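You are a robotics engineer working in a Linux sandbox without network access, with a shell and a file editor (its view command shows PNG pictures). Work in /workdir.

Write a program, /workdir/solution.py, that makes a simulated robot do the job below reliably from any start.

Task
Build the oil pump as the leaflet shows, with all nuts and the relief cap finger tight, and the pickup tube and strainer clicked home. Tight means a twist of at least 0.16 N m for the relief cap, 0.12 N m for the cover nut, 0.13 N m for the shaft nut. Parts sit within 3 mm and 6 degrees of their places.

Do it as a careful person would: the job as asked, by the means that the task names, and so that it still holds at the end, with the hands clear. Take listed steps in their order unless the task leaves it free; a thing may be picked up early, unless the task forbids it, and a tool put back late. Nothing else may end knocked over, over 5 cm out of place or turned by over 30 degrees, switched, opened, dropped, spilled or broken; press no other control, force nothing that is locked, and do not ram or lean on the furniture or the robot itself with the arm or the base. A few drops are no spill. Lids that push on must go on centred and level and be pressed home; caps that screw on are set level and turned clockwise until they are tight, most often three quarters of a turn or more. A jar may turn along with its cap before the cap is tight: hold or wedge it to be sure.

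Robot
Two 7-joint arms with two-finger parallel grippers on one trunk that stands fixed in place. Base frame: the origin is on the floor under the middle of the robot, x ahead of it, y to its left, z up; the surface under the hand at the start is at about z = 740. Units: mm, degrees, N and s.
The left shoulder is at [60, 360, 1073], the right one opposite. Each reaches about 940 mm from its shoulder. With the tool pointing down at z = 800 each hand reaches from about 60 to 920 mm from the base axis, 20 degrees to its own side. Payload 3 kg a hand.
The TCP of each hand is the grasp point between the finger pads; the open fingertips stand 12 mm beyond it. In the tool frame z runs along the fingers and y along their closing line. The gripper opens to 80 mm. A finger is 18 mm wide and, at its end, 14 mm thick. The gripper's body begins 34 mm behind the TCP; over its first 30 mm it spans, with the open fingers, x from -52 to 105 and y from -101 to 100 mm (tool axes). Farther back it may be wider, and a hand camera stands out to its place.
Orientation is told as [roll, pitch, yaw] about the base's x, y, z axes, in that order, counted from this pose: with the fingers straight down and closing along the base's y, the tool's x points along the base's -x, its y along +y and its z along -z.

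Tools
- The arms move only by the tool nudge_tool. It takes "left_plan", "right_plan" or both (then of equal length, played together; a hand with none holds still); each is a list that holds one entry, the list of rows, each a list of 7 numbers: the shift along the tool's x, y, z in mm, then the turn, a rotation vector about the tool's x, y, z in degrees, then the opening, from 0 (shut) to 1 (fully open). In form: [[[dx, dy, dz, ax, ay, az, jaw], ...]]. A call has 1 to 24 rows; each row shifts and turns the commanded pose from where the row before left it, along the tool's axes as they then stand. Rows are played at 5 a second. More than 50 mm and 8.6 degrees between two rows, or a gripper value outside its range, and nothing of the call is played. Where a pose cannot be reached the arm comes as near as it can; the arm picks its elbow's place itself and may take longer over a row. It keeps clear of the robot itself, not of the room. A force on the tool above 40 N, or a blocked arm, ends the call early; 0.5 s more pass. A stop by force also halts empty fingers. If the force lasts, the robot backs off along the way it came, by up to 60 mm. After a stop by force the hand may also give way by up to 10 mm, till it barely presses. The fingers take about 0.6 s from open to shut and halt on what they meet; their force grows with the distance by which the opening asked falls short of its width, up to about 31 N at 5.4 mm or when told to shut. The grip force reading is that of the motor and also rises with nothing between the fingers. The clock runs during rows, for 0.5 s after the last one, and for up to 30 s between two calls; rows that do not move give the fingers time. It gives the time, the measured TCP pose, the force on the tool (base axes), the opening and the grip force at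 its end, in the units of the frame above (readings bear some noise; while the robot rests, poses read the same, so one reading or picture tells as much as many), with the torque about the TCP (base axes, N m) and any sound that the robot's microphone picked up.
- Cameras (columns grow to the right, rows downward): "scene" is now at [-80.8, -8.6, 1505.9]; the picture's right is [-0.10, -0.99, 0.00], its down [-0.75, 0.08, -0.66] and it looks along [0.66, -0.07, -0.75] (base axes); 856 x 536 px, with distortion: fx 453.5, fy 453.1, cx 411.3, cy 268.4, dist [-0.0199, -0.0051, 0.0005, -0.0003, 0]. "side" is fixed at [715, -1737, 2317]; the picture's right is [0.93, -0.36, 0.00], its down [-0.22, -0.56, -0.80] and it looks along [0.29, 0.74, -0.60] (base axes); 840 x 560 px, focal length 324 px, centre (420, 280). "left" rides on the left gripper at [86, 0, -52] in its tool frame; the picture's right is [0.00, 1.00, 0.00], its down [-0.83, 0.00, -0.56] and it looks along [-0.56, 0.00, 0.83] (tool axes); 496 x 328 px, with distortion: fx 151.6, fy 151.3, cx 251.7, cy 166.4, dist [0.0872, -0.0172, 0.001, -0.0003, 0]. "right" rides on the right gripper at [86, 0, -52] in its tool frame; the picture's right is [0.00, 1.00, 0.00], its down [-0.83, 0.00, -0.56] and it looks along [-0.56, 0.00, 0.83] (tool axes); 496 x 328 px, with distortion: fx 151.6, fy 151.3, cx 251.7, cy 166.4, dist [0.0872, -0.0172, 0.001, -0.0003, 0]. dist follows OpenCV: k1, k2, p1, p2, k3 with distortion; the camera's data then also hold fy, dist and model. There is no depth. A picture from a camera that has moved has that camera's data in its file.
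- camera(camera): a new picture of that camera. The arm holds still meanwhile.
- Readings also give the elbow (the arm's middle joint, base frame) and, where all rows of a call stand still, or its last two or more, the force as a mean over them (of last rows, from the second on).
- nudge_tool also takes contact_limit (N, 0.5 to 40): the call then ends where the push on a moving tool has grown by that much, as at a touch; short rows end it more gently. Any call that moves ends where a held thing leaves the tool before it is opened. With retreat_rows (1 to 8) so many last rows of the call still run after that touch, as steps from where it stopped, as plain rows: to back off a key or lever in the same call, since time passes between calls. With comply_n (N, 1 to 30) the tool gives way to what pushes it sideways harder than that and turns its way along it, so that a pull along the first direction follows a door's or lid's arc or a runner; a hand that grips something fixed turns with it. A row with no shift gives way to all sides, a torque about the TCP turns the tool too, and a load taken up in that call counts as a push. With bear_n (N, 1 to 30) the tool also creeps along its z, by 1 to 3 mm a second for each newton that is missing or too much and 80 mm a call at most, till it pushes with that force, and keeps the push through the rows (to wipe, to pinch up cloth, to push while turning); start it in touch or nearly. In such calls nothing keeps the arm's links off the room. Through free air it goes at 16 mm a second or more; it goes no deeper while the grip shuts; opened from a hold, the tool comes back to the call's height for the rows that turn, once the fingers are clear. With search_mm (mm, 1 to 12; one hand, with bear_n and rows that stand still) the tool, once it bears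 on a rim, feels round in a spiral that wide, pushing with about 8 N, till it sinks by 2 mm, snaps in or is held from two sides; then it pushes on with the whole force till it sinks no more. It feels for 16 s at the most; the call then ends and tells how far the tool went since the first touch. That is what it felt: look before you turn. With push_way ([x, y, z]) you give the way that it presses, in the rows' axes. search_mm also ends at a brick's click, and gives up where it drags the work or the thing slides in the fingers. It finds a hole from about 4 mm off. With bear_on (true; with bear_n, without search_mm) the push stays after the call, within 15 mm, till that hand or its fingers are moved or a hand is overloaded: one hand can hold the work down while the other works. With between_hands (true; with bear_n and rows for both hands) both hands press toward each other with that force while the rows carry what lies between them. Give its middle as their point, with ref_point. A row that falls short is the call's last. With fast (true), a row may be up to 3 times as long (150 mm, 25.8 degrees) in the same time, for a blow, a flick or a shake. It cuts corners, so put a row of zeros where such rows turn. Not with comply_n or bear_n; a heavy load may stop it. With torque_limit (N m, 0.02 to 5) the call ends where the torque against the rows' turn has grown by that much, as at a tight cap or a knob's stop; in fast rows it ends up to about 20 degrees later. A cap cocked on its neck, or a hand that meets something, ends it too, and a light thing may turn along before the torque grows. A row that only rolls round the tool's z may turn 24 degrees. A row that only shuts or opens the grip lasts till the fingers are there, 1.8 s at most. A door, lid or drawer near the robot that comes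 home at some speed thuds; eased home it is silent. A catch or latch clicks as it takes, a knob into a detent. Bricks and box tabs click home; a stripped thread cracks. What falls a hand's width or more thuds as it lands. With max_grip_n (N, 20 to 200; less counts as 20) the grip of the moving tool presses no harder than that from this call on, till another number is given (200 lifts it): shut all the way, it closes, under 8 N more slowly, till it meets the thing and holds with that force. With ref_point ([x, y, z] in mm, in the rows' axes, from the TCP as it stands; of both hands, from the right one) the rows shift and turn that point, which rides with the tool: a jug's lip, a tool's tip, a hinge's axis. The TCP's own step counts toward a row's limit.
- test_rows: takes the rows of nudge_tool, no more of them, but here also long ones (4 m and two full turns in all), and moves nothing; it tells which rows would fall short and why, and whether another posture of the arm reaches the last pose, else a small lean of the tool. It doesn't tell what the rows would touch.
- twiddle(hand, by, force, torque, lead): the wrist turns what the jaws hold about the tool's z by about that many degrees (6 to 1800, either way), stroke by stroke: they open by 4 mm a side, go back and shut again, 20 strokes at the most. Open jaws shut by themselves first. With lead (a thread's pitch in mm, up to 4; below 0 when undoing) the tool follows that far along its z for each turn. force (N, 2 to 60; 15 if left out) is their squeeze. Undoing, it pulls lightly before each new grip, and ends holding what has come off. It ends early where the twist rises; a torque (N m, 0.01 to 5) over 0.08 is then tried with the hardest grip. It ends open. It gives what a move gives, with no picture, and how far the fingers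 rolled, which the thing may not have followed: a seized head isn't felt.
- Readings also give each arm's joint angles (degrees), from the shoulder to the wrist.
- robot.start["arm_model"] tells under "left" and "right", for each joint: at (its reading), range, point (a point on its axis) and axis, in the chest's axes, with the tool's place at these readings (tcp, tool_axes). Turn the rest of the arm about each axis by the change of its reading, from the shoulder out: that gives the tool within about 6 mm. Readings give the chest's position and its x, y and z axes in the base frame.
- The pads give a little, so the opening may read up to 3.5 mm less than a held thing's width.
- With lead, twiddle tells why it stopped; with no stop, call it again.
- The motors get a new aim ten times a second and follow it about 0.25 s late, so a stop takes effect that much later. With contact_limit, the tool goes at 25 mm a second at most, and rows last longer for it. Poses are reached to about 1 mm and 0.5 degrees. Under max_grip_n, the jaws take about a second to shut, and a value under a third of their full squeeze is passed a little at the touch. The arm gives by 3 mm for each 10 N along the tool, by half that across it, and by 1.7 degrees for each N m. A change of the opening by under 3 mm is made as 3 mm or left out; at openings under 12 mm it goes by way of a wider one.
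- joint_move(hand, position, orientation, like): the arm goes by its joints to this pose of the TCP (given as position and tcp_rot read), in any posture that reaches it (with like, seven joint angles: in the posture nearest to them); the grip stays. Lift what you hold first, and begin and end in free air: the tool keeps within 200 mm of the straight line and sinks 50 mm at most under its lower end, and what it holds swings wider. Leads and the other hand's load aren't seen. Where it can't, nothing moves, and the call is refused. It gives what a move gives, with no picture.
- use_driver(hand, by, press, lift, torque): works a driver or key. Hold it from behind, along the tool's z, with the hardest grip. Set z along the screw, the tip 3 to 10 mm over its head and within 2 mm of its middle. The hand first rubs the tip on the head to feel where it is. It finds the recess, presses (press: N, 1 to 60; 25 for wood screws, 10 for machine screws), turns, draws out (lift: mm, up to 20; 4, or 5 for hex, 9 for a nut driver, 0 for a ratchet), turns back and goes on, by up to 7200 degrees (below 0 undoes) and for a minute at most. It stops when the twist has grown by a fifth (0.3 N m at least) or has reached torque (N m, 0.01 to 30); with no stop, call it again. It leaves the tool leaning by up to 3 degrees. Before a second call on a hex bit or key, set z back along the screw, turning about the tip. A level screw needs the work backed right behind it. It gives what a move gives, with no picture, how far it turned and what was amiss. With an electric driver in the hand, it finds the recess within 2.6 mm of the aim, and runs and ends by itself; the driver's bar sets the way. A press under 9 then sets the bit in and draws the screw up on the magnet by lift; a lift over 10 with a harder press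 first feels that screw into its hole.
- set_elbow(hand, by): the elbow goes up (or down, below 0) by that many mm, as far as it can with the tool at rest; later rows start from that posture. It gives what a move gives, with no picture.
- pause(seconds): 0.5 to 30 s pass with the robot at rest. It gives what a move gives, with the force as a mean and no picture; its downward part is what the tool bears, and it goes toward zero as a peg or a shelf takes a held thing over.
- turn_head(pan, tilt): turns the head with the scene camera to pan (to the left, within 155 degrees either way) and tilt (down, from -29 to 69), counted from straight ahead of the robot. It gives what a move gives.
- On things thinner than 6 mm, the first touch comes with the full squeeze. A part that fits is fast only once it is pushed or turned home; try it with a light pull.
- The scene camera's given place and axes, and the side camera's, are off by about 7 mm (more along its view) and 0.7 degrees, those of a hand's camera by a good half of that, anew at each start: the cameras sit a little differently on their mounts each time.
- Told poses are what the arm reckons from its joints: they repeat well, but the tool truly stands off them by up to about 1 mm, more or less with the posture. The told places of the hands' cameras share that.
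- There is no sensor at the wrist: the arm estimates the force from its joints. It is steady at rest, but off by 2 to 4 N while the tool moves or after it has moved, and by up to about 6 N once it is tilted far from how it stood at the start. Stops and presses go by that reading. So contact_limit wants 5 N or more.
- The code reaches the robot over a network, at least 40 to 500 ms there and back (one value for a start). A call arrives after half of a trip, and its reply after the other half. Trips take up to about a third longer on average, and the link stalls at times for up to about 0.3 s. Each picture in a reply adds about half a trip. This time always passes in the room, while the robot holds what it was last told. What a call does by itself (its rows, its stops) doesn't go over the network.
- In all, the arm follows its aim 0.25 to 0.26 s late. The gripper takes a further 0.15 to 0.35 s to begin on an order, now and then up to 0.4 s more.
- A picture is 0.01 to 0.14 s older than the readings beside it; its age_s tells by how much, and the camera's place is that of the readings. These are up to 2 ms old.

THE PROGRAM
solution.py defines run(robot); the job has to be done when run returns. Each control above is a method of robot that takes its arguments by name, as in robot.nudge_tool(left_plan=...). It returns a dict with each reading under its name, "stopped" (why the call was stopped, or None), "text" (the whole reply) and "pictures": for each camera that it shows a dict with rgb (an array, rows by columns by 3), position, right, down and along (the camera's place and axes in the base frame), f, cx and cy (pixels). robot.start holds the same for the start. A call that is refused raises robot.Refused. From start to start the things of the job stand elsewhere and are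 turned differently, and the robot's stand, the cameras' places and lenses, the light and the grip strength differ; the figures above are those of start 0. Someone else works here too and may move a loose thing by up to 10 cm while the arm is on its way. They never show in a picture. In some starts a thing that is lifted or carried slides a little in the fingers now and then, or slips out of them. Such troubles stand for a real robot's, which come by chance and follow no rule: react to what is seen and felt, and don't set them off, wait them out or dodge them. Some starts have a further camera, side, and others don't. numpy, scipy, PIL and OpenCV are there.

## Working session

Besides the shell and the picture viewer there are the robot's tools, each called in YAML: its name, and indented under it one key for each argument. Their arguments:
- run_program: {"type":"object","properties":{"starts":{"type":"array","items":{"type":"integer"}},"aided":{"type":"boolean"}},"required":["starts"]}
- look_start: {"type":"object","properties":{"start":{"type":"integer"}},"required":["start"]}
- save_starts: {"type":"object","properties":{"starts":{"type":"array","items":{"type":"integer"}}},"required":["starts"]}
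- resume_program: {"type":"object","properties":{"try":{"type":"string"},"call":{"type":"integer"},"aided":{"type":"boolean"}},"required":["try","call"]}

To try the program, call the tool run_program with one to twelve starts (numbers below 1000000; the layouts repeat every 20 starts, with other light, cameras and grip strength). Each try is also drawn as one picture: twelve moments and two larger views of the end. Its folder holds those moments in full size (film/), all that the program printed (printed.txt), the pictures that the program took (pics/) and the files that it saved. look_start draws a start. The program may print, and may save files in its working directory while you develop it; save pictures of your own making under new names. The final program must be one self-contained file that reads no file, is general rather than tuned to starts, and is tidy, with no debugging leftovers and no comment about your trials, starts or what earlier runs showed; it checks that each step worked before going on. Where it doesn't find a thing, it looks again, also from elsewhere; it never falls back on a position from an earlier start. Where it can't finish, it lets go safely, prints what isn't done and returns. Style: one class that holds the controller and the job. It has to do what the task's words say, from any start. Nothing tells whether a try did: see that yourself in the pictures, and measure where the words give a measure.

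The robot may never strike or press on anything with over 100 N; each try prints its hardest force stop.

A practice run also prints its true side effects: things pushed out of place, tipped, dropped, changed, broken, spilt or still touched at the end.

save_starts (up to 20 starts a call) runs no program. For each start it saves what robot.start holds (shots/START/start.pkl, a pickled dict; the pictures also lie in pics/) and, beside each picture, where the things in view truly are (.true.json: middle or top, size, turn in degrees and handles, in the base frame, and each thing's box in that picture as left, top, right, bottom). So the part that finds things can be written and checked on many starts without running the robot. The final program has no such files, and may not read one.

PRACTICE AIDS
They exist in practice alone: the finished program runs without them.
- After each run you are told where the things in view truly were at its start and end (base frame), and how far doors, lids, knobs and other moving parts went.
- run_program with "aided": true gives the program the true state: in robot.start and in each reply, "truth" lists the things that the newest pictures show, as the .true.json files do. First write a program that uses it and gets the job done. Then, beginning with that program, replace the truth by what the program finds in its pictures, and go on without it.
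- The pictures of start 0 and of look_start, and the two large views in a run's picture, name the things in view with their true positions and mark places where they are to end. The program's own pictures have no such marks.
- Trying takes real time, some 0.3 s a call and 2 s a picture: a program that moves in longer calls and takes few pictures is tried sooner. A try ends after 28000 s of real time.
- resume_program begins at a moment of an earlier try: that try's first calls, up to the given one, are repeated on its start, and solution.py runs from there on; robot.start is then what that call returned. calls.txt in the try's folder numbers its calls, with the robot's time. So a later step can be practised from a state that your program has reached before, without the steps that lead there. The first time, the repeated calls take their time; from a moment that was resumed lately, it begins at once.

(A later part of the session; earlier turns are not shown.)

```bash
cd /workdir; cat src/30_body.py src/40_parts.py
```

```text
# --------------------------------------------------------------------------- the pump's body
# Its frame has the origin in the middle of the gasket and x toward the relief valve.

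FACE = 780.3
DOWEL_HOLES = ((-54.0, 0.0), (54.0, -9.0))
STUDS = ((57.0, 39.0), (-57.0, -39.0), (-57.0, 39.0), (57.0, -39.0))
LONG_SHAFT, SHORT_SHAFT = (-17.5, 0.0), (17.5, 0.0)
RELIEF, PORT = (98.0, 0.0), (15.0, 33.0)
CAVITY = ((*LONG_SHAFT, 21.8), (*SHORT_SHAFT, 21.8), (6.0, 24.2, 10.0), (0.0, -21.4, 8.0))


def in_cavity(points, margin=0.0):
    return np.any([np.hypot(points[..., 0] - x, points[..., 1] - y) < r + margin for x, y, r in CAVITY], 0)


def gasket_outline():
    cavity = np.concatenate([hole(x, y, FACE, r, int(2 * r)) for x, y, r in CAVITY])
    rim = [row for row in cavity if sum(apart(row[0], c) < c[2] + 2.5 for c in CAVITY) == 1]
    return np.concatenate([rectangle(69.6, 51.4, FACE, 10), rim] + [hole(*h, FACE, 5.3, 10) for h in DOWEL_HOLES])


GASKET = gasket_outline()


def gasket_image(view):
    return (view.rgb[..., 1] - 0.7 * view.rgb[..., 0]) / view.bench_colour[1]


def gasket_pattern(points):
    inside = (np.abs(points[..., 0]) < 69.6) & (np.abs(points[..., 1]) < 51.4)
    holes = np.any([np.hypot(points[..., 0] - x, points[..., 1] - y) < 5.3 for x, y in DOWEL_HOLES + STUDS], 0)
    return np.where(inside, np.where(in_cavity(points) | holes, -0.3, 1.0), 0.0)


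def find_gasket(view, centre, half):
    """The rough pose of the body, but for half a turn, and how well it matches the picture."""
    grid = level_grid(centre, *half, 3.0, FACE)
    image = np.minimum(sample(gasket_image(view), project(view, grid), 0.5), 1.6)
    return find_pattern(image, grid, gasket_pattern, (81, 63), range(0, 180, 4), 0.05)


def calibrate(views, body):
    """The mounting error of a hand's camera and the body's pose, from several views of the gasket."""
    def outlines(parameters):
        for view in views:
            remount(view, parameters[3:])
        return [outline_at(parameters[:3], GASKET)] * len(views)

    images = [gasket_image(view) for view in views]
    fits = [fit_outlines(views, images, outlines, [*np.add(body, (0, 0, half)), 0, 0, 0, 0, 0, 0],
                         [10, 10, 3, 4, 4, 4, 0.5, 0.5, 0.5], (12, 9, 6, 4, 3, 2, 2), 0.08) for half in (0, 180)]
    found, share = max(fits, key=lambda fit: fit[1])
    return found[3:], found[:3], share


# --------------------------------------------------------------------------- the loose parts
# A part's frame has the origin under its foot and z up its axis. Its shape is a list of convex pieces.

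def drum(z0, z1, radius, top_radius=None, corners=20, x=0.0, y=0.0):
    ring = heading(np.arange(corners) * 360.0 / corners)
    return np.vstack([radius * ring + [x, y, z0], (top_radius or radius) * ring + [x, y, z1]])


def hexagon(z0, z1, across_flats):
    """A hexagon with its corners on the x axis, so that fingers closing along y meet its flats."""
    return drum(z0, z1, across_flats / np.sqrt(3), corners=6)


def block(low, high):
    return np.array(list(itertools.product(*zip(low, high))), float)


def slab(half_x, half_y, corner, z0, z1):
    return np.vstack([drum(z0, z1, corner, corners=8, x=sx * (half_x - corner), y=sy * (half_y - corner))
                      for sx in (-1, 1) for sy in (-1, 1)])


def teeth(z0, z1):
    return [drum(z0, z1, 13)] + [block((10, -2.2, z0), (21, 2.2, z1)) @ about_z(36 * k).T for k in range(10)]


def kind(count, colour, shape, grip=(0, 0, 0, 0), period=0, flats=10, seen=None, shaft=None, light=(-9, 9),
         hue=(-9, 9), lies=(), aside=(0, 0)):
    """A kind of part.

    grip: the height of the TCP over its foot, the width that reads, and the openings to take it and to let it go.
    aside: how far beside its axis it is taken. flats: the turn between two ways to take it.
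    period: the turn after which its silhouette is the same (0: round).
    seen: the pieces that show their own colour when it stands, as polished flanks mirror the bench;
    shaft: such a flank in front of them. light, hue: the ranges of its mean brightness and hue.
    lies: the tilts at which it can rest when it has fallen over.
    """
    corners = np.vstack(shape)
    return Record(count=count, colour=colour, shape=shape, period=period, flats=flats, seen=seen, shaft=shaft,
                  light=light, hue=hue, lies=lies, hold=np.array([*aside, grip[0] - PAD]), width=grip[1],
                  opening=grip[2], release=grip[3], height=corners[:, 2].max(),
                  radius=np.hypot(corners[:, 0], corners[:, 1]).max())


PAD = 4.0  # how far beyond the TCP a part's hold lies
BRASS, COPPER = (0.0, 0.27), (0.3, 0.7)
KINDS = {
    "rack": kind(1, "warm", [block((-105, -65, 0), (105, 65, 14))], period=180),
    "dowel": kind(2, "grey", [drum(0, 42, 5)], (42, 8.8, 30, 17), seen=[drum(40, 42, 4.7)], lies=(90,)),
    "short gear": kind(1, "grey", [drum(8, 32, 20.5), drum(0, 66, 7)], (64, 13.5, 36, 24), period=36,
                       seen=[drum(30, 32, 17.5), drum(64, 66, 7)], shaft=[drum(32, 56, 7)], lies=(90, 113)),
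    "long gear": kind(1, "grey", [drum(8, 32, 20.5), drum(0, 85, 7), drum(85, 100, 5)], (69, 13.5, 36, 24), period=36,
                      seen=[drum(30, 32, 17.5), drum(84, 100, 5.5)], shaft=[drum(32, 76, 7)], lies=(90, 103)),
    "plunger": kind(1, "warm", [drum(0, 26, 8)], (31, 14.3, 36, 24), hue=BRASS, lies=(90,)),
    "spring": kind(1, "blue", [drum(0, 36, 7.5)], (38, 13.5, 36, 24), lies=(90,)),
    "relief cap": kind(1, "grey", [hexagon(0, 21, 30), drum(21, 31, 14, 12)], (23, 29.5, 52, 43), period=60, flats=60,
                       seen=[hexagon(19, 21, 30), drum(21, 31, 14, 12)], light=(-9, -0.35), lies=(90, 180)),
    "cover": kind(1, "grey", [slab(70, 52, 8, 0, 10), block((-33, -16, 10), (33, 16, 22)), drum(10, 24, 13, x=15, y=33)],
                  (25, 61.9, 80, 76), period=180, flats=180, light=(0.1, 9), aside=(15, 15)),
    "bush": kind(2, "warm", [drum(0, 17, 10), drum(17, 25, 13)], (30, 25, 46, 36), hue=COPPER, lies=(80, 180)),
    "cover nut": kind(4, "grey", [drum(0, 3, 11), hexagon(3, 11, 16)], (16.5, 15.5, 38, 26), flats=60,
                      light=(-0.3, 9), lies=(180,)),
    "drive gear": kind(1, "grey", [drum(0, 10, 32), drum(10, 20, 15)], (24, 29.6, 50, 40), light=(-9, -0.15), lies=(180,)),
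    "shaft nut": kind(1, "warm", [drum(0, 3, 13), hexagon(3, 11, 19)], (16.5, 18.5, 42, 31), flats=60, hue=BRASS,
                      lies=(180,)),
    "tube": kind(1, "warm", [drum(0, 60, 9), drum(13, 16, 13), drum(60, 72, 9, 26.5), drum(72, 82, 26.5)],
                 (81, 52, 76, 68), hue=BRASS, lies=(77.1, 180)),
    "strainer": kind(1, "grey", [drum(0, 12, 29)], (14, 56.7, 78, 74), light=(0.0, 9)),
}


def make_part(name, middle, yaw=0.0, tilt=0.0, floor=TABLE):
    """A part that rests on the floor with the middle of its axis over a place; its axis leans toward yaw."""
    axes = about_z(yaw) @ turned([0, tilt, 0])
    lowest = (np.vstack(KINDS[name].shape) @ axes[2]).min()
    foot = at_height(np.asarray(middle[:2]) - axes[:2, 2] * KINDS[name].height / 2, floor - lowest)
    return Record(name=name, kind=KINDS[name], foot=foot, axes=axes, yaw=yaw, tilt=tilt, floor=floor, score=0.0)


def along_axis(part, height):
    return part.foot + height * part.axes[:, 2]


def middle_of(part):
    return along_axis(part, part.kind.height / 2)


def pieces_of(part, pieces=None):
    return [piece @ part.axes.T + part.foot for piece in pieces or part.kind.shape]


def frame_round(view, pieces, margin):
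    """The corner and shape of a window that holds the pieces' picture."""
    pixels = project(view, np.vstack(pieces))
    low = np.floor(pixels.min(0) - margin)
    return low, tuple(np.minimum(np.ceil(pixels.max(0) + margin - low).astype(int) + 1, 600)[::-1])


def silhouette(view, pieces, low, shape):
    """The share of each pixel of a window that the pieces cover."""
    fine = np.zeros((3 * shape[0], 3 * shape[1]), np.uint8)
    for piece in pieces:
        corners = np.rint(((project(view, piece) - low) * 3 + 1) * 16).astype(np.int32)
        cv2.fillConvexPoly(fine, cv2.convexHull(corners), 255, 8, 4)
    return cv2.resize(fine, shape[::-1], interpolation=cv2.INTER_AREA).astype(np.float32) / 255


def window(image, low, shape):
    """The part of an image that begins at a corner; beyond the picture it is 0."""
    shift = np.array([[1, 0, -low[0]], [0, 1, -low[1]]], np.float32)
    return cv2.warpAffine(image, shift, shape[::-1], flags=cv2.INTER_NEAREST)


def match_part(views, part, reach, seen=None, band=3.0):
    """Shifts a part by up to reach to where its silhouettes match the views best, and scores it (1: perfectly)."""
    seen = seen or (part.kind.seen if part.tilt == 0 else None)
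    pieces = pieces_of(part, seen)
    anchor = np.mean([piece.mean(0) for piece in pieces], 0)
    shifts = level_grid((0, 0), reach, reach, min(reach / 12, 1.5), 0.0)
    total, weights = np.full(shifts.shape[:2], 0.0), 0.01
    for view in views:
        blur = band * view.focal[0] / max((anchor - view.place) @ view.axes[2], 30.0)
        low, shape = frame_round(view, pieces, 2 * blur + 2)
        mask, care = silhouette(view, pieces, low, shape), window(view.clear, low, shape)
        shown = (mask * care).sum() / (mask.sum() + 1e-6)
        if shown < 0.6:
            continue
        if seen:
            care *= 1 - np.maximum(silhouette(view, pieces_of(part), low, shape) - mask, 0) * 0.7
        if seen and part.kind.shaft:
            care *= 1 - silhouette(view, pieces_of(part, part.kind.shaft), low, shape)
        rim = (cv2.GaussianBlur(mask, (0, 0), 0.7) - cv2.GaussianBlur(mask, (0, 0), blur + 0.7)) * care
        inner, outer = np.maximum(rim, 0), np.maximum(-rim, 0)
        kernel = inner / (inner.sum() + 1e-6) - outer / (outer.sum() + 1e-6)
        moves = project(view, anchor + shifts) - project(view, anchor)
        pad = int(min(np.abs(moves).max(), 80)) + 2
        image = window(view.maps[part.kind.colour], low - pad, (shape[0] + 2 * pad, shape[1] + 2 * pad))
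        weight = (shown * (view.place - anchor)[2] / np.linalg.norm(view.place - anchor)) ** 2
        total += weight * sample(cv2.matchTemplate(image, kernel, cv2.TM_CCORR), moves + pad)
        weights += weight
    peak = np.maximum(total - (total.max() - 0.03 * weights), 0)
    peak *= np.linalg.norm(shifts - shifts.reshape(-1, 3)[total.argmax()], axis=-1) < 4
    found = Record(**vars(part))
    found.foot = part.foot + np.tensordot(peak, shifts, 2) / peak.sum()
    found.score = float(total.max() / weights)
    return found


def colour_fit(views, part):
    """How well (0 to 1) the brightness and hue at a part's place suit its kind."""
    sums, pieces = np.full(4, 1e-6), pieces_of(part)
    for view in views:
        low, shape = frame_round(view, pieces, 1)
        mask = silhouette(view, pieces, low, shape) * window(view.maps[part.kind.colour] * view.clear, low, shape)
        sums += [mask.sum()] + [(mask * window(m, low, shape)).sum() for m in (view.light, view.warm, view.orange)]
    light, hue = sums[1] / sums[0], sums[3] / sums[2]
    off = max(part.kind.light[0] - light, light - part.kind.light[1], 0) / 0.5
    if part.kind.colour == "warm":
        off += max(part.kind.hue[0] - hue, hue - part.kind.hue[1], 0) / 0.15
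    return max(1 - off, 0.3)


def views_of(views, place, count):
    """The views that show a place most steeply."""
    showing = [view for view in views if sample(view.clear, project(view, place)) > 0.99]
    return sorted(showing, key=lambda view: apart(view.place, place) / (view.place[2] - place[2]))[:count]


def best_pose(views, name, near, reach, tilts, floor=TABLE):
    """The best match of a kind near a place, over these tilts and all turns that show."""
    period, trials = KINDS[name].period, []
    for tilt in tilts:
        step = 15 if tilt % 180 else 6
        yaws = range(0, 360, step) if tilt % 180 else range(0, period, step) if period > 36 else [0]
        found = max((match_part(views, make_part(name, near, yaw, tilt, floor), reach) for yaw in yaws),
                    key=lambda part: part.score)
        if len(yaws) > 1:
            found = max((match_part(views, make_part(name, middle_of(found), found.yaw + turn, tilt, floor), 5)
                         for turn in np.linspace(-step, step, 9) * 0.67), key=lambda part: part.score)
        trials.append(found)
    found = max(trials, key=lambda part: part.score)
    found.score *= colour_fit(views, found)
    return found


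def agreed(views, images, grid, slant, unseen):
    """The mean of the two lowest values that the views' images show at each point of a level grid.

    Views count only where they look down at no more than slant.
    """
    lowest, second = np.full((2,) + grid.shape[:2], 2.0, np.float32)
    for view, image in zip(views, images):
        near = np.linalg.norm(grid - view.place, axis=-1) * np.cos(np.radians(slant)) < view.place[2] - TABLE
        seen = sample(np.where(view.clear > 0, image, np.float32(9)), project(view, grid[near]), 9.0)
        seen[seen > 1] = 2
        second[near] = np.minimum(second[near], np.maximum(lowest[near], seen))
        lowest[near] = np.minimum(lowest[near], seen)
    return np.where(lowest > 1, unseen, np.where(second > 1, lowest, (lowest + second) / 2))


def covers(pieces, place, margin):
    """Whether a place lies within a margin of the pieces, seen from above."""
    outline = cv2.convexHull(np.vstack(pieces)[:, :2].astype(np.float32))
    return cv2.pointPolygonTest(outline, (float(place[0]), float(place[1])), True) > -margin


def survey_grid(z):
    return level_grid((600, -100), 420, 700, 2.0, z)


def map_bench(views):
    """The cells of the survey grid on the open bench, and convex pieces for the leaflet and the box behind it."""
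    def square(cells):
        return np.ones((cells, cells), np.uint8)

    def footprint(points):
        return ((np.abs(points[..., 1]) < 210) & (points[..., 0] > 0)).astype(float)

    grid = survey_grid(TABLE)
    free = (agreed(views, [view.thing for view in views], grid + 3 * UP, 68, 1) < 0.5).astype(np.uint8)
    labels = ndimage.label(cv2.morphologyEx(free, cv2.MORPH_OPEN, square(9)))[0]
    largest = (labels == 1 + np.argmax(np.bincount(labels.ravel())[1:])).astype(np.uint8)
    corners = cv2.boxPoints(cv2.minAreaRect(cv2.findNonZero(largest)))
    top = cv2.fillConvexPoly(np.zeros_like(free), corners.astype(np.int32), 1)
    taken = top * (1 - free)
    stand = find_pattern(taken[150:], grid[150:], footprint, (60, 250), np.arange(-24, 25, 1.5), 0.2)[0]
    own = (grid - at_height(stand, 0)) @ about_z(stand[2])
    behind = (own[..., 0] > -6) & (np.abs(own[..., 1]) < 216)
    labels = ndimage.label(cv2.morphologyEx(taken * (~behind & (own[..., 0] > -20)), cv2.MORPH_OPEN, square(29)))[0]
    boxes = np.unique(labels[(labels > 0) & (own[..., 0] > 115)])
    walls = [placed(stand, [(x, y, TABLE + z) for x, z in ((0, 0), (93, 268), (195, 0)) for y in (-211, 211)])]
    walls += [grid[labels == label] + 200 * UP for label in boxes]
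    return (cv2.erode(top * ~np.isin(labels, boxes), square(9)) > 0) & ~behind, walls


def spots(views, colour, bench):
    """The lumps of a colour on the bench: middle, radius of the circle that fits in, and the views that show it."""
    heights, images = (6, 20, 32, 45), [view.maps[colour] for view in views]
    slices = np.array([agreed(views, images, survey_grid(TABLE + height), 55, 0) for height in heights])
    blobs = ndimage.binary_fill_holes((cv2.GaussianBlur(slices.max(0), (0, 0), 0.8) > 0.4) & bench)
    depth = cv2.GaussianBlur(ndimage.distance_transform_edt(blobs).astype(np.float32) * 2, (0, 0), 1.0)
    peaks = (depth > 1.5) & (depth > cv2.dilate(depth, np.ones((9, 9), np.uint8)) - 0.8)
    labels, count = ndimage.label(ndimage.binary_dilation(peaks, iterations=2))
    for label in range(1, count + 1):
        cells = labels == label
        place = survey_grid(TABLE + heights[np.argmax(slices[:, cells].mean(1))])[cells].mean(0)
        radius, near = depth[cells].max(), views_of(views, place, 6)
        ring = place + (1.5 * radius + 12) * heading(np.arange(0, 360, 15))
        round_it = np.median([sample(view.maps[colour], project(view, ring)) for view in near] or [np.ones(24)], 0)
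        if round_it.mean() < (0.7 if radius > 35 else 0.4):
            yield Record(colour=colour, place=place, radius=radius, views=near)


def find_parts(views, wanted, taken, bench):
    """Finds the parts named in wanted on the bench, but not within the shapes of taken."""
    found, wanted, taken = [], list(wanted), list(taken)
    lumps = [spot for colour in ("grey", "warm", "blue") for spot in spots(views, colour, bench)]

    def trials(names, fallen):
        for spot, name in itertools.product(lumps, sorted(names)):
            sort = KINDS[name]
            if (sort.colour != spot.colour or not sort.radius / 4 - 2 < spot.radius < sort.radius + 12
                    or any(covers(shape, spot.place, 3) for shape in taken)):
                continue
            on_rack = any(part.name == "rack" and covers(pieces_of(part), spot.place, 0) for part in found)
            if on_rack and spot.colour == "warm":
                continue
            floor = TABLE + (0 if not on_rack else 4 if name == "dowel" and not fallen else 14)
            if fallen and sort.lies:
                yield best_pose(spot.views[:4], name, spot.place, 12 + sort.height / 2 * (sort.height > 60), sort.lies, floor)
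            elif not fallen:
                yield best_pose(spot.views, name, spot.place, max(12, sort.radius / 3), [0], floor)

    def accept(candidates, least):
        for part in sorted(candidates, key=lambda part: -part.score):
            if (part.score > least and part.name in wanted
                    and not any(covers(shape, middle_of(part), 3) for shape in taken)):
                wanted.remove(part.name)
                found.append(part)
                taken.extend([pieces_of(part)] if part.name != "rack" else [])

    accept(trials({"rack", "cover"} & set(wanted), False), 0.35)
    for rack in [part for part in found if part.name == "rack" and "dowel" in wanted]:
        seeds = level_grid((0, 0), 90, 50, 20.0, 42.0).reshape(-1, 3) @ rack.axes.T + rack.foot
        lumps += [Record(colour="grey", place=seed, radius=4, views=views_of(views, seed, 6)) for seed in seeds]
    accept(trials({"tube"} & set(wanted), True), 0.5)
    standing = list(trials(set(wanted) - {"rack", "cover"}, False))
    accept(standing, 0.52)
    accept(standing + list(trials(set(wanted), True)), 0.22)
    return found
```

```bash
cd /workdir; cat src/45_close.py src/50_room.py
```

```text
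# --------------------------------------------------------------------------- a part from close by

def cover_outline(z):
    holes = [hole(*place, z + 10, 5.7, 12) for place in STUDS] + [hole(*place, z + 10, 5.4, 12) for place in DOWEL_HOLES]
    bores = [hole(*place, z + 22, 10.2) for place in (LONG_SHAFT, SHORT_SHAFT)] + [hole(*PORT, z + 24, 9.3)]
    return np.concatenate([rectangle(70, 52, z + 10, 10)] + holes + bores)


def best_of(views, parts, reach, seen=None):
    return max((match_part(views, part, reach, seen, 2.0) for part in parts), key=lambda part: part.score)


def variants(part, turns=(0,), tilts=(0,)):
    return [make_part(part.name, middle_of(part), part.yaw + turn, part.tilt + tilt, part.floor)
            for turn in turns for tilt in tilts]


def hexagon_yaw(view, part):
    """The turn of a nut, from how sharply the picture changes across the edges of its top."""
    yaws, share = np.arange(0.0, 60.0, 2.0), np.linspace(0.08, 0.92, 9)[:, None]
    corners = (part.kind.shape[1][0, 0] - 0.3) * heading(yaws[:, None] + np.arange(0, 361, 60))
    edges = corners[:, :-1, None] * (1 - share) + corners[:, 1:, None] * share
    pixels = project(view, along_axis(part, part.kind.height) + edges)
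    along = pixels[:, :, -1:] - pixels[:, :, :1]
    along /= np.linalg.norm(along, axis=-1, keepdims=True)
    across, image = along[..., ::-1] * [1, -1], np.dstack([view.light, view.maps[part.kind.colour]])
    change = [sum(np.linalg.norm(sample(image, pixels + k * across + 0.6 * way)
                                 - sample(image, pixels + k * across - 0.6 * way), axis=-1) for k in (-0.6, 0, 0.6))
              for way in (across, along)]
    energy = (np.sqrt(change[0]) - np.sqrt(change[1])).sum((1, 2))
    return bearing(np.maximum(energy - np.median(energy), 0) ** 2 @ heading(6 * yaws)) / 6


def slot_pose(view, part):
    """The place and turn of the drive gear's slot."""
    def darkness(points):
        return -ramp(np.maximum(np.linalg.norm(points, axis=-1) - 7.4, np.abs(points[..., 1]) - 5.4), 0.4, -0.4)

    grid = level_grid(part.foot, 16, 16, 0.4, part.foot[2] + part.kind.height - 0.5)
    image = sample(view.light, project(view, grid))
    return find_pattern(np.minimum(image, np.median(image)), grid, darkness, (10, 10), np.arange(0, 180, 1.5), 0.02)[0]


def cover_pose(views, pose, z, spread):
    """The pose of the cover with its foot at this height, and the share of its outline that was found."""
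    outline = cover_outline(z)
    return fit_outlines(views, [view.light for view in views], lambda pose: [outline_at(pose, outline)] * len(views),
                        pose, spread, (6, 4, 3, 2, 2), 0.1)


def refine(view, part):
    """A part's exact place and turn from a picture taken close above it."""
    if part.tilt % 180:
        for step in (3.0, 1.0):
            tilts = step * np.arange(-2, 5) if part.name == "tube" and step > 1 else [0]
            part = best_of([view], variants(part, step * np.arange(-3, 4), tilts), 8)
        return part
    seen = teeth(31, 32) if part.kind.period == 36 else None
    turns = np.arange(0, part.kind.period, 2.0) if part.kind.period in (36, 60) else [0]
    found = best_of([view], variants(part, turns), 8, seen)
    pose = np.array([*found.foot[:2], found.yaw])
    if "nut" in part.name:
        pose[2] = hexagon_yaw(view, found)
    elif part.name == "drive gear":
        pose = slot_pose(view, found)
    elif part.name == "cover":
        pose = max((cover_pose([view], pose + [0, 0, half], part.floor, (4, 4, 3)) for half in (0, 180)),
                   key=lambda fit: fit[1])[0]
    return Record(**{**vars(make_part(part.name, pose, pose[2], part.tilt, part.floor)), "score": found.score})

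# --------------------------------------------------------------------------- room for the gripper
# A pose of the tool is an array of x, y, z, yaw, pitch and roll. Its yaw follows the wrist beyond a half turn.

SIDE = {"left": 1, "right": -1}
CAMERA = np.array([86.0, 0.0, -52.0])
HAND_PIECES = [block((-21, -101, -64), (21, 101, -34.5)), block((-33, -101, -110), (33, 101, -50)),
               block((-53, -17, -110), (-21, 17, -44)), block((21, -22, -85), (106, 22, -44)),
               drum(-270, -110, 58, corners=10)]
BODY_PIECES = ([slab(70, 52, 8, TABLE, FACE), drum(TABLE, FACE, 18, x=RELIEF[0]), drum(FACE, 790.1, 12, x=RELIEF[0])]
               + [drum(FACE, 803, 5, x=x, y=y) for x, y in STUDS])


def pose_at(place, yaw, pitch=0.0, roll=0.0):
    return np.array([*place, yaw, pitch, roll], float)


def axes_of(pose):
    return tool_axes(*pose[3:])


def shifted(pose, shift):
    return pose + [*shift, 0, 0, 0]


def yawed(pose, angle):
    return pose + [0, 0, 0, angle, 0, 0]


def steps_along(poses, length, turn):
    """The poses, with so many more between them that no step is longer or turns further than this."""
    path = [poses[0]]
    for a, b in zip(poses, poses[1:]):
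        count = max(np.linalg.norm((b - a)[:3]) / length, np.linalg.norm((b - a)[3:]) / turn)
        path += list(np.linspace(a, b, int(np.ceil(count - 1e-6)) + 1)[1:])
    return path


def rows_along(path, jaw):
    return [[*axes_of(a).T @ (b - a)[:3], *turn_between(axes_of(a), axes_of(b)), jaw] for a, b in zip(path, path[1:])]


def shoulder(hand):
    return np.array([60.0, 360.0 * SIDE[hand], 1073.0])


def strain(hand, pose):
    """How awkward a pose is for an arm; infinite where the arm's length or its last joint rule it out."""
    fingers = axes_of(pose)[:, 2]
    out = pose[:3] - 207 * fingers - shoulder(hand)
    stretch = np.hypot(np.linalg.norm(np.cross(out, fingers)) - 88, out @ fingers)
    twist = SIDE[hand] * (pose[3] - bearing(out))
    if not (190 < stretch < 716 and -195 < twist < 105):
        return np.inf
    return float(ramp(stretch, 560, 716) ** 2 + 4 * ramp(stretch, 300, 190) ** 2) + 0.4 * ((twist + 45) / 150) ** 4


def swing(hand, start, goal, pull):
    """Poses on an arc round the shoulder from one pose to another, drawn in by pull where the arm has room."""
    centre = shoulder(hand)
    ends = [(apart(end, centre) - np.clip(apart(end, centre) - 400, 0, pull), bearing(end[:3] - centre), *end[2:])
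            for end in (start, goal)]
    return [np.array([*(centre + reach * heading(angle))[:2], *rest])
            for reach, angle, *rest in np.linspace(*ends, int(abs(ends[0][1] - ends[1][1]) / 25) + 2)]


def finger_pieces(opening, sides=(1, -1)):
    """The fingers in the tool's frame."""
    y = opening / 2
    tip = block((-9, y, -8), (9, y + 14, 12))
    shank = np.vstack([block((-9, y + 4, -6), (9, y + 17, -6)), block((-11, y + 16, -35), (11, y + 33, -35))])
    return [piece * [1, side, 1] for piece in (tip, shank) for side in sides]


def skin(pieces, step):
    """Points about a step apart on the faces of convex pieces."""
    points = list(pieces)
    for piece in pieces:
        for a, b, c in piece[ConvexHull(piece).simplices]:
            count = int(np.ptp([a, b, c], axis=0).max() / step * 1.5) + 1
            u, v = np.array(np.triu_indices(count + 1))[..., None] / count
            points.append(a + v * (b - a) + u * (c - b))
    points = np.vstack(points)
    return points[np.unique(np.rint(points / step), axis=0, return_index=True)[1]]


FINGER_SKIN = skin(finger_pieces(0, [1]), 3.5)
HAND_SKIN = np.vstack([skin(HAND_PIECES[:4], 8), skin(HAND_PIECES[4:], 25)])


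def gripper_points(opening):
    finger = FINGER_SKIN + [0, opening / 2, 0]
    return np.vstack([finger, finger * [1, -1, 1], HAND_SKIN])


def solid(corners, margin=0.0):
    """A convex obstacle that reaches down to the bench, as its faces and its box."""
    corners = np.vstack([corners, corners * [1, 1, 0] + (TABLE - 20) * UP])
    faces = np.unique(ConvexHull(corners).equations.round(5), axis=0) - [0, 0, 0, margin]
    return Record(faces=faces, low=corners.min(0) - margin, high=corners.max(0) + margin)


def gaps(points, pose, solids, horizon=20.0):
    """The gaps, up to the horizon, from points in the tool's frame to each solid and, last, to the bench."""
    points = points @ axes_of(pose).T + pose[:3]
    points = points[np.argsort(points[:, 2])]
    low, high, found = points.min(0) - horizon, points.max(0) + horizon, [horizon]
    for body in solids:
        if (body.low < high).all() and (body.high > low).all():
            near = points[:np.searchsorted(points[:, 2], body.high[2] + horizon)]
            near = near[((near > body.low - horizon) & (near < body.high + horizon)).all(1)]
            if len(near):
                found.append((near @ body.faces[:, :3].T + body.faces[:, 3]).max(1).min())
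    return np.array(found + [points[0, 2] - TABLE])


def crowding(points, pose, solids):
    """How tight the room is at a pose; infinite where something is touched."""
    found = gaps(points, pose, solids)
    return np.inf if found[:-1].min() < 1.5 or found[-1] < 0.5 else float(np.exp(-found[:-1] / 5).sum())


def hide_gripper(view, opening, load=()):
    """Marks what the gripper and the pieces that it holds cover in its own camera's picture."""
    covered = np.zeros(view.clear.shape, np.uint8)
    palm = [block((-21, y, -36), (21, y + 50, -34.5)) for y in range(-100, 100, 50)]
    for piece in finger_pieces(opening) + palm + list(load):
        corners = project(view, piece @ view.tool.T + view.tcp)
        cv2.fillConvexPoly(covered, cv2.convexHull(corners.astype(np.int32)), 1)
    view.clear = 1 - cv2.dilate(covered, np.ones((7, 7), np.uint8)).astype(np.float32)
    view.clear[-22:] = 0


def grip_pose(part, yaw, pitch=0.0, roll=0.0):
    """The pose at which the tool takes a part, with the fingertips clear of what it rests on."""
    axes = tool_axes(yaw, pitch, roll)
    place = part.foot + part.axes @ part.kind.hold - PAD * axes[:, 2]
    place[2] = max(place[2], part.floor + 1.5 + np.abs(axes[2]) @ [9, part.kind.opening / 2 + 14, 12])
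    return pose_at(place, yaw, pitch, roll)


def turns_to(yaw, period):
    """All yaws of the wrist that are a whole number of periods from this one."""
    return wrap(yaw, period) + period * np.arange(-(270 // period) - 1, 270 // period + 2)
```

```bash
cd /workdir; cat src/70_control.py; cat dev/hook.py dev/c2.py dev/t.py
```

```text
# --------------------------------------------------------------------------- the controller and the job

class Mishap(Exception):
    """A step did not work out; it can be tried again."""


class PumpBuilder:
    """Drives the robot and builds the pump."""

    def __init__(self, robot):
        self.robot, self.state = robot, robot.start
        self.opening = dict.fromkeys(HANDS, 80.0)
        self.mount = {hand: np.zeros(6) for hand in HANDS}
        self.held = dict.fromkeys(HANDS)
        self.parked, self.rest_angles = set(), {}
        self.body, self.bench, self.sounds = None, None, ""
        self.walls, self.loose, self.fitted = [], [], []

    # ----------------------------------------------------------------------- moving

    def call(self, control, **arguments):
        """Runs a control that gives readings and returns why it was stopped, if it was."""
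        self.state = getattr(self.robot, control)(**arguments)
        self.sounds += str(self.state.get("heard", ""))
        return self.state["stopped"] or ("out of reach" if "out of reach" in self.state["text"] else None)

    def reading(self, hand, name):
        return np.array(self.state[f"{hand}_{name}"], float)

    def pose(self, hand):
        place, (roll, pitch, yaw) = self.reading(hand, "position"), self.reading(hand, "tcp_rot")
        wrist = bearing(place - shoulder(hand)) + SIDE[hand] * self.reading(hand, "joint angles")[6]
        return np.array([*place, wrist + wrap(yaw - wrist), pitch, roll])

    def play(self, hand, rows, **options):
        """Plays rows of any number and returns why they were stopped, if they were."""
        self.parked.discard(hand)
        for first in range(0, len(rows), 24):
            batch = np.array(rows[first:first + 24], float)
            self.opening[hand] = 80 * batch[-1, 6]
            stopped = self.call("nudge_tool", **{f"{hand}_plan": [batch.tolist()]}, **options)
            if stopped:
                return stopped
        return None

    def move(self, hand, *poses, opening=None, step=45.0, turn=8.0, **options):
        jaw = (self.opening[hand] if opening is None else opening) / 80
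        return self.play(hand, rows_along(steps_along([self.pose(hand), *poses], step, turn), jaw), **options)

    def shift(self, hand, vector, **options):
        return self.move(hand, shifted(self.pose(hand), vector), **options)

    def set_jaws(self, hand, opening):
        self.play(hand, [[0] * 6 + [opening / 80]])

    def settle(self, hand, goal):
        """Moves to a nearby pose and takes out what the joints' friction leaves of the way."""
        self.move(hand, goal)
        for _ in range(4):
            now = self.pose(hand)
            if apart(now, goal) < 0.35 and np.abs(goal - now)[2:].max() < 0.8:
                break
            self.move(hand, now + 0.7 * (goal - now))

    def pump_pieces(self):
        return [placed(self.body, piece) for piece in BODY_PIECES + [p for seat in self.fitted for p in seat.pieces]]

    def obstacles(self, hand, but=None):
        """The solids that a hand has to keep clear of, among them the other hand at rest."""
        other = block((200, -440 * SIDE[hand], 985), (400, -680 * SIDE[hand], 1400))
        resting = Record(faces=ConvexHull(other).equations, low=other.min(0), high=other.max(0))
        return ([resting] + self.walls + [solid(piece) for piece in (self.pump_pieces() if self.body is not None else [])]
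                + [solid(piece, 1.5) for part in self.loose if part is not but for piece in pieces_of(part)])

    def outline(self, hand, opening=None):
        """Points on a gripper and on what it holds, in the tool's frame."""
        if self.held[hand]:
            return np.vstack([gripper_points(self.held[hand].kind.width), skin(pieces_of(self.held[hand]), 6)])
        return gripper_points(max(self.opening[hand], opening or 0))

    def route(self, hand, goal, opening=None):
        """The poses of a short, clear way: up as far as need be, round the shoulder, and down."""
        start, points, solids = self.pose(hand), self.outline(hand, opening), self.obstacles(hand)
        heights = np.arange(min(start[2], goal[2]), 1040, 20)
        for least, pull, z in itertools.product((10, 2), (0, 70, 160), heights):
            ends = [shifted(end, max(z - end[2], 0) * UP) for end in (start, goal)]
            way = [ends[0], *swing(hand, *ends, pull), ends[1]]
            path = steps_along(way, 20, 10)
            if (all(strain(hand, pose) < np.inf for pose in path if np.abs(pose - start).max() > 10)
                    and all(gaps(points, pose, solids).min() >= least for pose in [path[-1], *path])):
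                return [*way, goal]
        return None

    def travel(self, hand, goal, opening=None):
        """Takes a hand to a pose through free air, once the other hand is at rest."""
        self.park(HANDS[hand == "left"])
        self.follow(hand, self.route(hand, goal, opening), opening)

    def follow(self, hand, way, opening=None):
        stopped = self.move(hand, *way, opening=opening) if way else "no clear way"
        if stopped:
            raise Mishap(f"the {hand} arm did not arrive: {stopped}")
        if abs(self.reading(hand, "joint angles")[2]) > 30 and abs(way[-1][4]) < 10:
            self.call("set_elbow", hand=hand, by=100)

    def park(self, hand):
        """Takes a hand to its side, out of the other's way, and its arm back to its usual posture."""
        if hand in self.parked:
            return
        rest = pose_at((340, 560 * SIDE[hand], 1000), 0)
        self.follow(hand, self.route(hand, rest))
        angles = self.rest_angles.setdefault(hand, self.reading(hand, "joint angles"))
        if np.abs(self.reading(hand, "joint angles") - angles).max() > 20:
            self.call("joint_move", hand=hand, position=rest[:3].tolist(), orientation=[0, 0, 0], like=angles.tolist())
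        self.parked.add(hand)

    # ----------------------------------------------------------------------- looking

    def look(self, hand):
        pose, load = self.pose(hand), self.held[hand]
        view = make_view(self.robot.camera(camera=hand)["pictures"][hand], axes_of(pose))
        view.tcp, view.hand = pose[:3], hand
        remount(view, self.mount[hand])
        hide_gripper(view, self.reading(hand, "grip_width"), pieces_of(load) if load else ())
        return add_colour_maps(view)

    def look_at(self, hand, place, height, yaw, back=0.0, opening=None):
        """A picture from as near as there is room to this height over a place, this yaw and this far back."""
        self.park(HANDS[hand == "left"])
        points, solids, poses = self.outline(hand, opening), self.obstacles(hand), []
        for turn, further, higher in sorted(itertools.product(range(-270, 271, 15), range(0, 200, 15), range(0, 130, 15)),
                                            key=lambda change: 0.25 * abs(change[0]) + change[1] + 0.9 * change[2]):
            camera = place + (height + higher) * UP - (back + further) * heading(yaw + turn)
            poses.append(pose_at(camera - tool_axes(yaw + turn) @ CAMERA, yaw + turn))
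        clear = (pose for pose in poses if strain(hand, pose) < 1.3 and gaps(points, pose, solids).min() > 11)
        for way in filter(None, (self.route(hand, pose, opening) for pose in itertools.islice(clear, 12))):
            self.follow(hand, way, opening)
            return self.look(hand)
        return None

    def scan(self, hands, rows):
        """Pictures of the bench from above, each hand on its own side."""
        views = []
        for hand in hands:
            for column, y in enumerate((420, 210, 0) if hand == "left" else (-620, -410, -200)):
                for x in rows[::(-1) ** column]:
                    views.append(self.look_at(hand, np.array([x, y, TABLE]), 240, -90 * SIDE[hand] * (x > 700)))
        return [view for view in views if view]

    def map_room(self, views):
        self.bench, (leaflet, *boxes) = map_bench(views)
        self.walls = [solid(leaflet, 6)] + [solid(box, 15) for box in boxes]

    def calibrate_cameras(self, views):
        """Finds the body and, from its gasket, how each hand's camera sits on its mount."""
        guesses = sorted((find_gasket(view, (600, -100), (330, 450)) for view in views), key=lambda guess: -guess[1])
        for body, _ in guesses[:3]:
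            centre, self.body, shares = at_height(body, FACE), body, []
            for hand in sorted(HANDS, key=lambda hand: apart(shoulder(hand), centre)):
                yaw = bearing(centre - shoulder(hand))
                close = [self.look_at(hand, centre, height, yaw + turn, back)
                         for turn, height, back in ((0, 200, 0), (0, 130, 90), (80, 130, 30), (-80, 130, 30))]
                close = [view for view in close if view]
                start = self.body if shares else find_gasket(close[1], centre, (45, 45))[0]
                self.mount[hand], found, share = calibrate(close, start)
                self.body = self.body if shares else found
                shares.append(share)
            if min(shares) > 0.7:
                return
        raise Mishap("the pump's body was not found")

    def first_survey(self):
        """Finds the body, the bench's free room and the parts."""
        views = self.scan(HANDS, (300, 450))
        self.map_room(views)
        for hand in HANDS:
            self.park(hand)
        scene = add_colour_maps(make_view(self.robot.camera(camera="scene")["pictures"]["scene"]))
        self.calibrate_cameras([scene] + views[1::3])
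        for view in views:
            remount(view, self.mount[view.hand])
        views += self.scan(HANDS[::-1], (605, 760))
        self.map_room(views)
        wanted = [name for name, sort in KINDS.items() for _ in range(sort.count)]
        self.loose = find_parts(views, wanted, [self.pump_pieces()], self.bench)

import pickle, time, traceback
KNOWN={h+k for h in HANDS for k in('_position','_tcp_rot','_contact_force','_moment','_grip_width','_grasp_force','_joint angles','_elbow','_mean force')}|{h+" joints allow a turn about the tool's z of" for h in HANDS}|{'clock','chest position','chest axes','head pan, tilt','stopped','stops so far'}
class Spy:
    """wraps the robot: logs calls, saves pictures"""
    def __init__(s,robot): s.r=robot; s.start=robot.start; s.n=0; s.last=robot.start; s.tag='x'; s.truth=None; s.Refused=robot.Refused; s.log=open('log.txt','w'); s.job=None
    def __getattr__(s,name):
        def f(**kw):
            o=getattr(s.r,name)(**kw); s.n+=1
            if 'left_position' in o:
                s.last=o; hs=[h for h in HANDS if h+'_plan' in kw or kw.get('hand')==h] or HANDS
                for h in hs:
                    ex={k:v for k,v in kw.items() if not k.endswith('_plan') and k!='hand'}
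                    extra=[l[:200] for l in o["text"].split("\n") if l.split(':')[0] not in KNOWN]
                    st=(o['stopped'] or '').replace("the force on the tool changed by as much as was asked","touch").split("; the commanded")[0]
                    print(f"#{s.n} t{o['clock']} {name[:5]}{len(kw.get(h+'_plan',[[]])[0])} {h[0]} {o[h+'_position']} {o[h+'_tcp_rot']} F{o[h+'_contact_force']} M{o[h+'_moment'][2]} w{o[h+'_grip_width']} j{[int(a) for a in o[h+'_joint angles']]}",ex or '',st,extra or '',file=s.log,flush=True)
            elif name=='camera':
                h=kw['camera']; d=dict(o['pictures'][h]); d['read']={k:v for k,v in s.last.items() if k not in('pictures','arm_model','text','truth')}; d['truth']=s.truth=o.get('truth'); d['hand']=h
                j=s.job; d['mount']=j.mount.get(h); d['body']=j.body; d['held']=slim(j.held.get(h)); d['loose']=[slim(p) for p in j.loose]; d['nfit']=len(j.fitted)
                pickle.dump(d,open(f'{s.n:04d}_{s.tag}.pkl','wb')); print(f'#{s.n} camera {h} {s.tag}',file=s.log,flush=True)
            else: print(f'#{s.n} {name}',o['text'][:300].replace('\n',' | '),file=s.log,flush=True)
            return o
        return f
def slim(p): return p and {k:v for k,v in vars(p).items() if k!='kind'}
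def run(robot):
    spy=Spy(robot); j=PumpBuilder(spy); spy.job=j; t0=time.process_time()
    spy.tag='survey'; j.first_survey()
    print('survey done',j.state['clock'],time.process_time()-t0,j.body.round(1),[(p.name,p.tilt,round(p.score,2)) for p in j.loose if p.score<.5 or p.tilt], len(j.loose))
    rng=np.random.default_rng(int(j.body[0]*10))
    for k,part in enumerate(j.loose):
        if part.name=='rack': continue
        opts=[]
        for hand in HANDS:
            S=j.obstacles(hand,part); pts=gripper_points(part.kind.opening)
            for yaw in turns_to(part.yaw,180 if part.tilt else part.kind.flats):
                for pitch in ((45,0) if part.tilt else (0,-10,10)):
                    g=grip_pose(part,yaw,pitch); c=strain(hand,g)
                    if c<np.inf: c+=crowding(pts,g,S)+(pitch==0 if part.tilt else 3*(pitch!=0))+rng.random()*.3
                    if c<np.inf: opts.append((c,hand,g))
        if not opts: print('no grip',part.name,middle_of(part)); continue
        c,hand,g=min(opts,key=lambda o:o[0]); top=np.vstack(pieces_of(part))[:,2].max()
        try:
            spy.tag=f'nadir{k}_'+part.name.replace(' ','-'); j.look_at(hand,at_height(middle_of(part),top),70+part.kind.radius*.7,g[3],10+part.kind.radius*.4,part.kind.opening)
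            spy.tag=f'hover{k}_'+part.name.replace(' ','-'); j.travel(hand,shifted(g,(top+27-g[2])*UP)); j.look(hand)
        except Mishap as m: print('MISHAP',part.name,m,g.round(0))
    print('end',j.state['clock'],time.process_time()-t0)
import glob,pickle,sys,time
for f in sorted(glob.glob('/workdir/src/[1-8]*.py')): exec(compile(open(f).read(),f,'exec'))
np.set_printoptions(precision=2,suppress=True,linewidth=200)
def ld(n,name): return pickle.load(open(glob.glob(f'/workdir/runs/02[01]_start{n}/{name}.pkl')[0],'rb'))
def V(d): return add_colour_maps(make_view(d,d['tcp'][1] if d.get('tcp') else None))
def tbody(T):
    t=[t for t in T if t['name']=='oil pump body'][0]; return np.r_[np.array(t['centre'][:2])-23.4*heading(t['yaw'])[:2],t['yaw']]
def mont(ims,cols,out='/workdir/v/a.png'):
    ims=[np.clip(i*255 if i.ndim==2 else i,0,255).astype(np.uint8) for i in ims]; ims=[i[...,None].repeat(3,2) if i.ndim==2 else i for i in ims]
    while len(ims)%cols: ims.append(ims[0]*0)
    cv2.imwrite(out,np.vstack([np.hstack(ims[j:j+cols]) for j in range(0,len(ims),cols)])[...,::-1])
def gam(rgb,g=.7): return 255*(np.clip(rgb,0,255)/255)**g
CAL=pickle.load(open('/workdir/dev/cal.pkl','rb'))
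def survey(n,ks=range(9)):
    vs=[]
    for h in 'lr':
        for k in ks:
            d=ld(n,f's{h}{k}'); v=V(d); v.tcp=d['tcp'][0]; remount(v,CAL[n,h][0]); hide_gripper(v,80); vs.append(v)
    return vs
def truths(n):
    T={}
    for nm in ['sc0']+[f's{h}{k}' for h in 'lr' for k in range(9)]:
        for t in ld(n,nm)['truth']: T[t['name'],round(t['centre'][0]/8),round(t['centre'][1]/8)]=t
    o=[]
    for t in T.values():
        if not any(u['name']==t['name'] and apart(u['centre'],t['centre'])<5 for u in o): o.append(t)
    return o
def top(im): return im[::-1,::-1]
NM={'long-shaft gear':'long gear','short-shaft gear':'short gear','relief plunger':'plunger','relief spring':'spring','flanged bush':'bush','pump cover':'cover'}
def show(v,p,half=30,k=4,pieces=None,mp=None,dots=None):
    u=project(v,middle_of(p) if hasattr(p,'kind') else p); M=np.array([[k,0,half*k-k*u[0]],[0,k,half*k-k*u[1]]]); sz=(int(2*half*k),)*2
    im=gam(cv2.warpAffine(v.rgb if mp is None else mp[...,None].repeat(3,2)*255,M,sz,flags=cv2.INTER_CUBIC)).astype(np.uint8).copy()
    if hasattr(p,'kind'):
        for pc in pieces_of(p,pieces):
            q=project(v,pc)*k+M[:,2]; cv2.polylines(im,[cv2.convexHull((q*16).astype(np.int32))],True,(255,0,0),1,cv2.LINE_AA,4)
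    if dots is not None:
        for q in project(v,dots)*k+M[:,2]:
            if np.abs(q).max()<5000: cv2.circle(im,(int(q[0]*16),int(q[1]*16)),16,(255,255,0),-1,cv2.LINE_AA,4)
    return top(im)
import os
def unslim(p): return p and Record(**p,kind=KINDS[p['name']])
def rdir(n): return sorted(glob.glob(f'/workdir/runs/*_start{n}'))[-1] if isinstance(n,int) else n
def loadview(f,mount=None):
    d=pickle.load(open(f,'rb')); h=d['hand']
    if h=='scene': v=add_colour_maps(make_view(d)); v.d=d; v.hand=h; return v
    r=d['read']; ro=r[h+'_tcp_rot']; v=make_view(d,tool_axes(ro[2],ro[1],ro[0])); v.tcp=np.array(r[h+'_position'],float); v.hand=h
    remount(v,d['mount'] if mount is None else mount[h]); ld_=unslim(d['held']); hide_gripper(v,r[h+'_grip_width'],pieces_of(ld_) if ld_ else ()); v.d=d; v.f=f
    return add_colour_maps(v)
def files(n,pat): return sorted(glob.glob(f'{rdir(n)}/*_{pat}.pkl'))
NM.update({'pickup tube':'tube','pickup strainer':'strainer'})
RUNS=sorted(glob.glob('/workdir/runs/02[23]_start*'))
def closeups(names=None,runs=None):
    for r in runs or RUNS:
        for f in files(r,'nadir*'):
            k=int(os.path.basename(f).split('nadir')[1].split('_')[0]); nm=f.split('_')[-1][:-4].replace('-',' ')
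            if names and nm not in names or not files(r,f'hover{k}_*'): continue
            v=loadview(f); u=loadview(files(r,f'hover{k}_*')[0]); p=unslim(v.d['loose'][k])
            T=[t for t in v.d['truth']+u.d['truth'] if p.name in NM.get(t['name'],t['name']) and apart(t['centre'],middle_of(p))<12]
            yield r[-2:],p,v,u,(T[0] if T else None)
```

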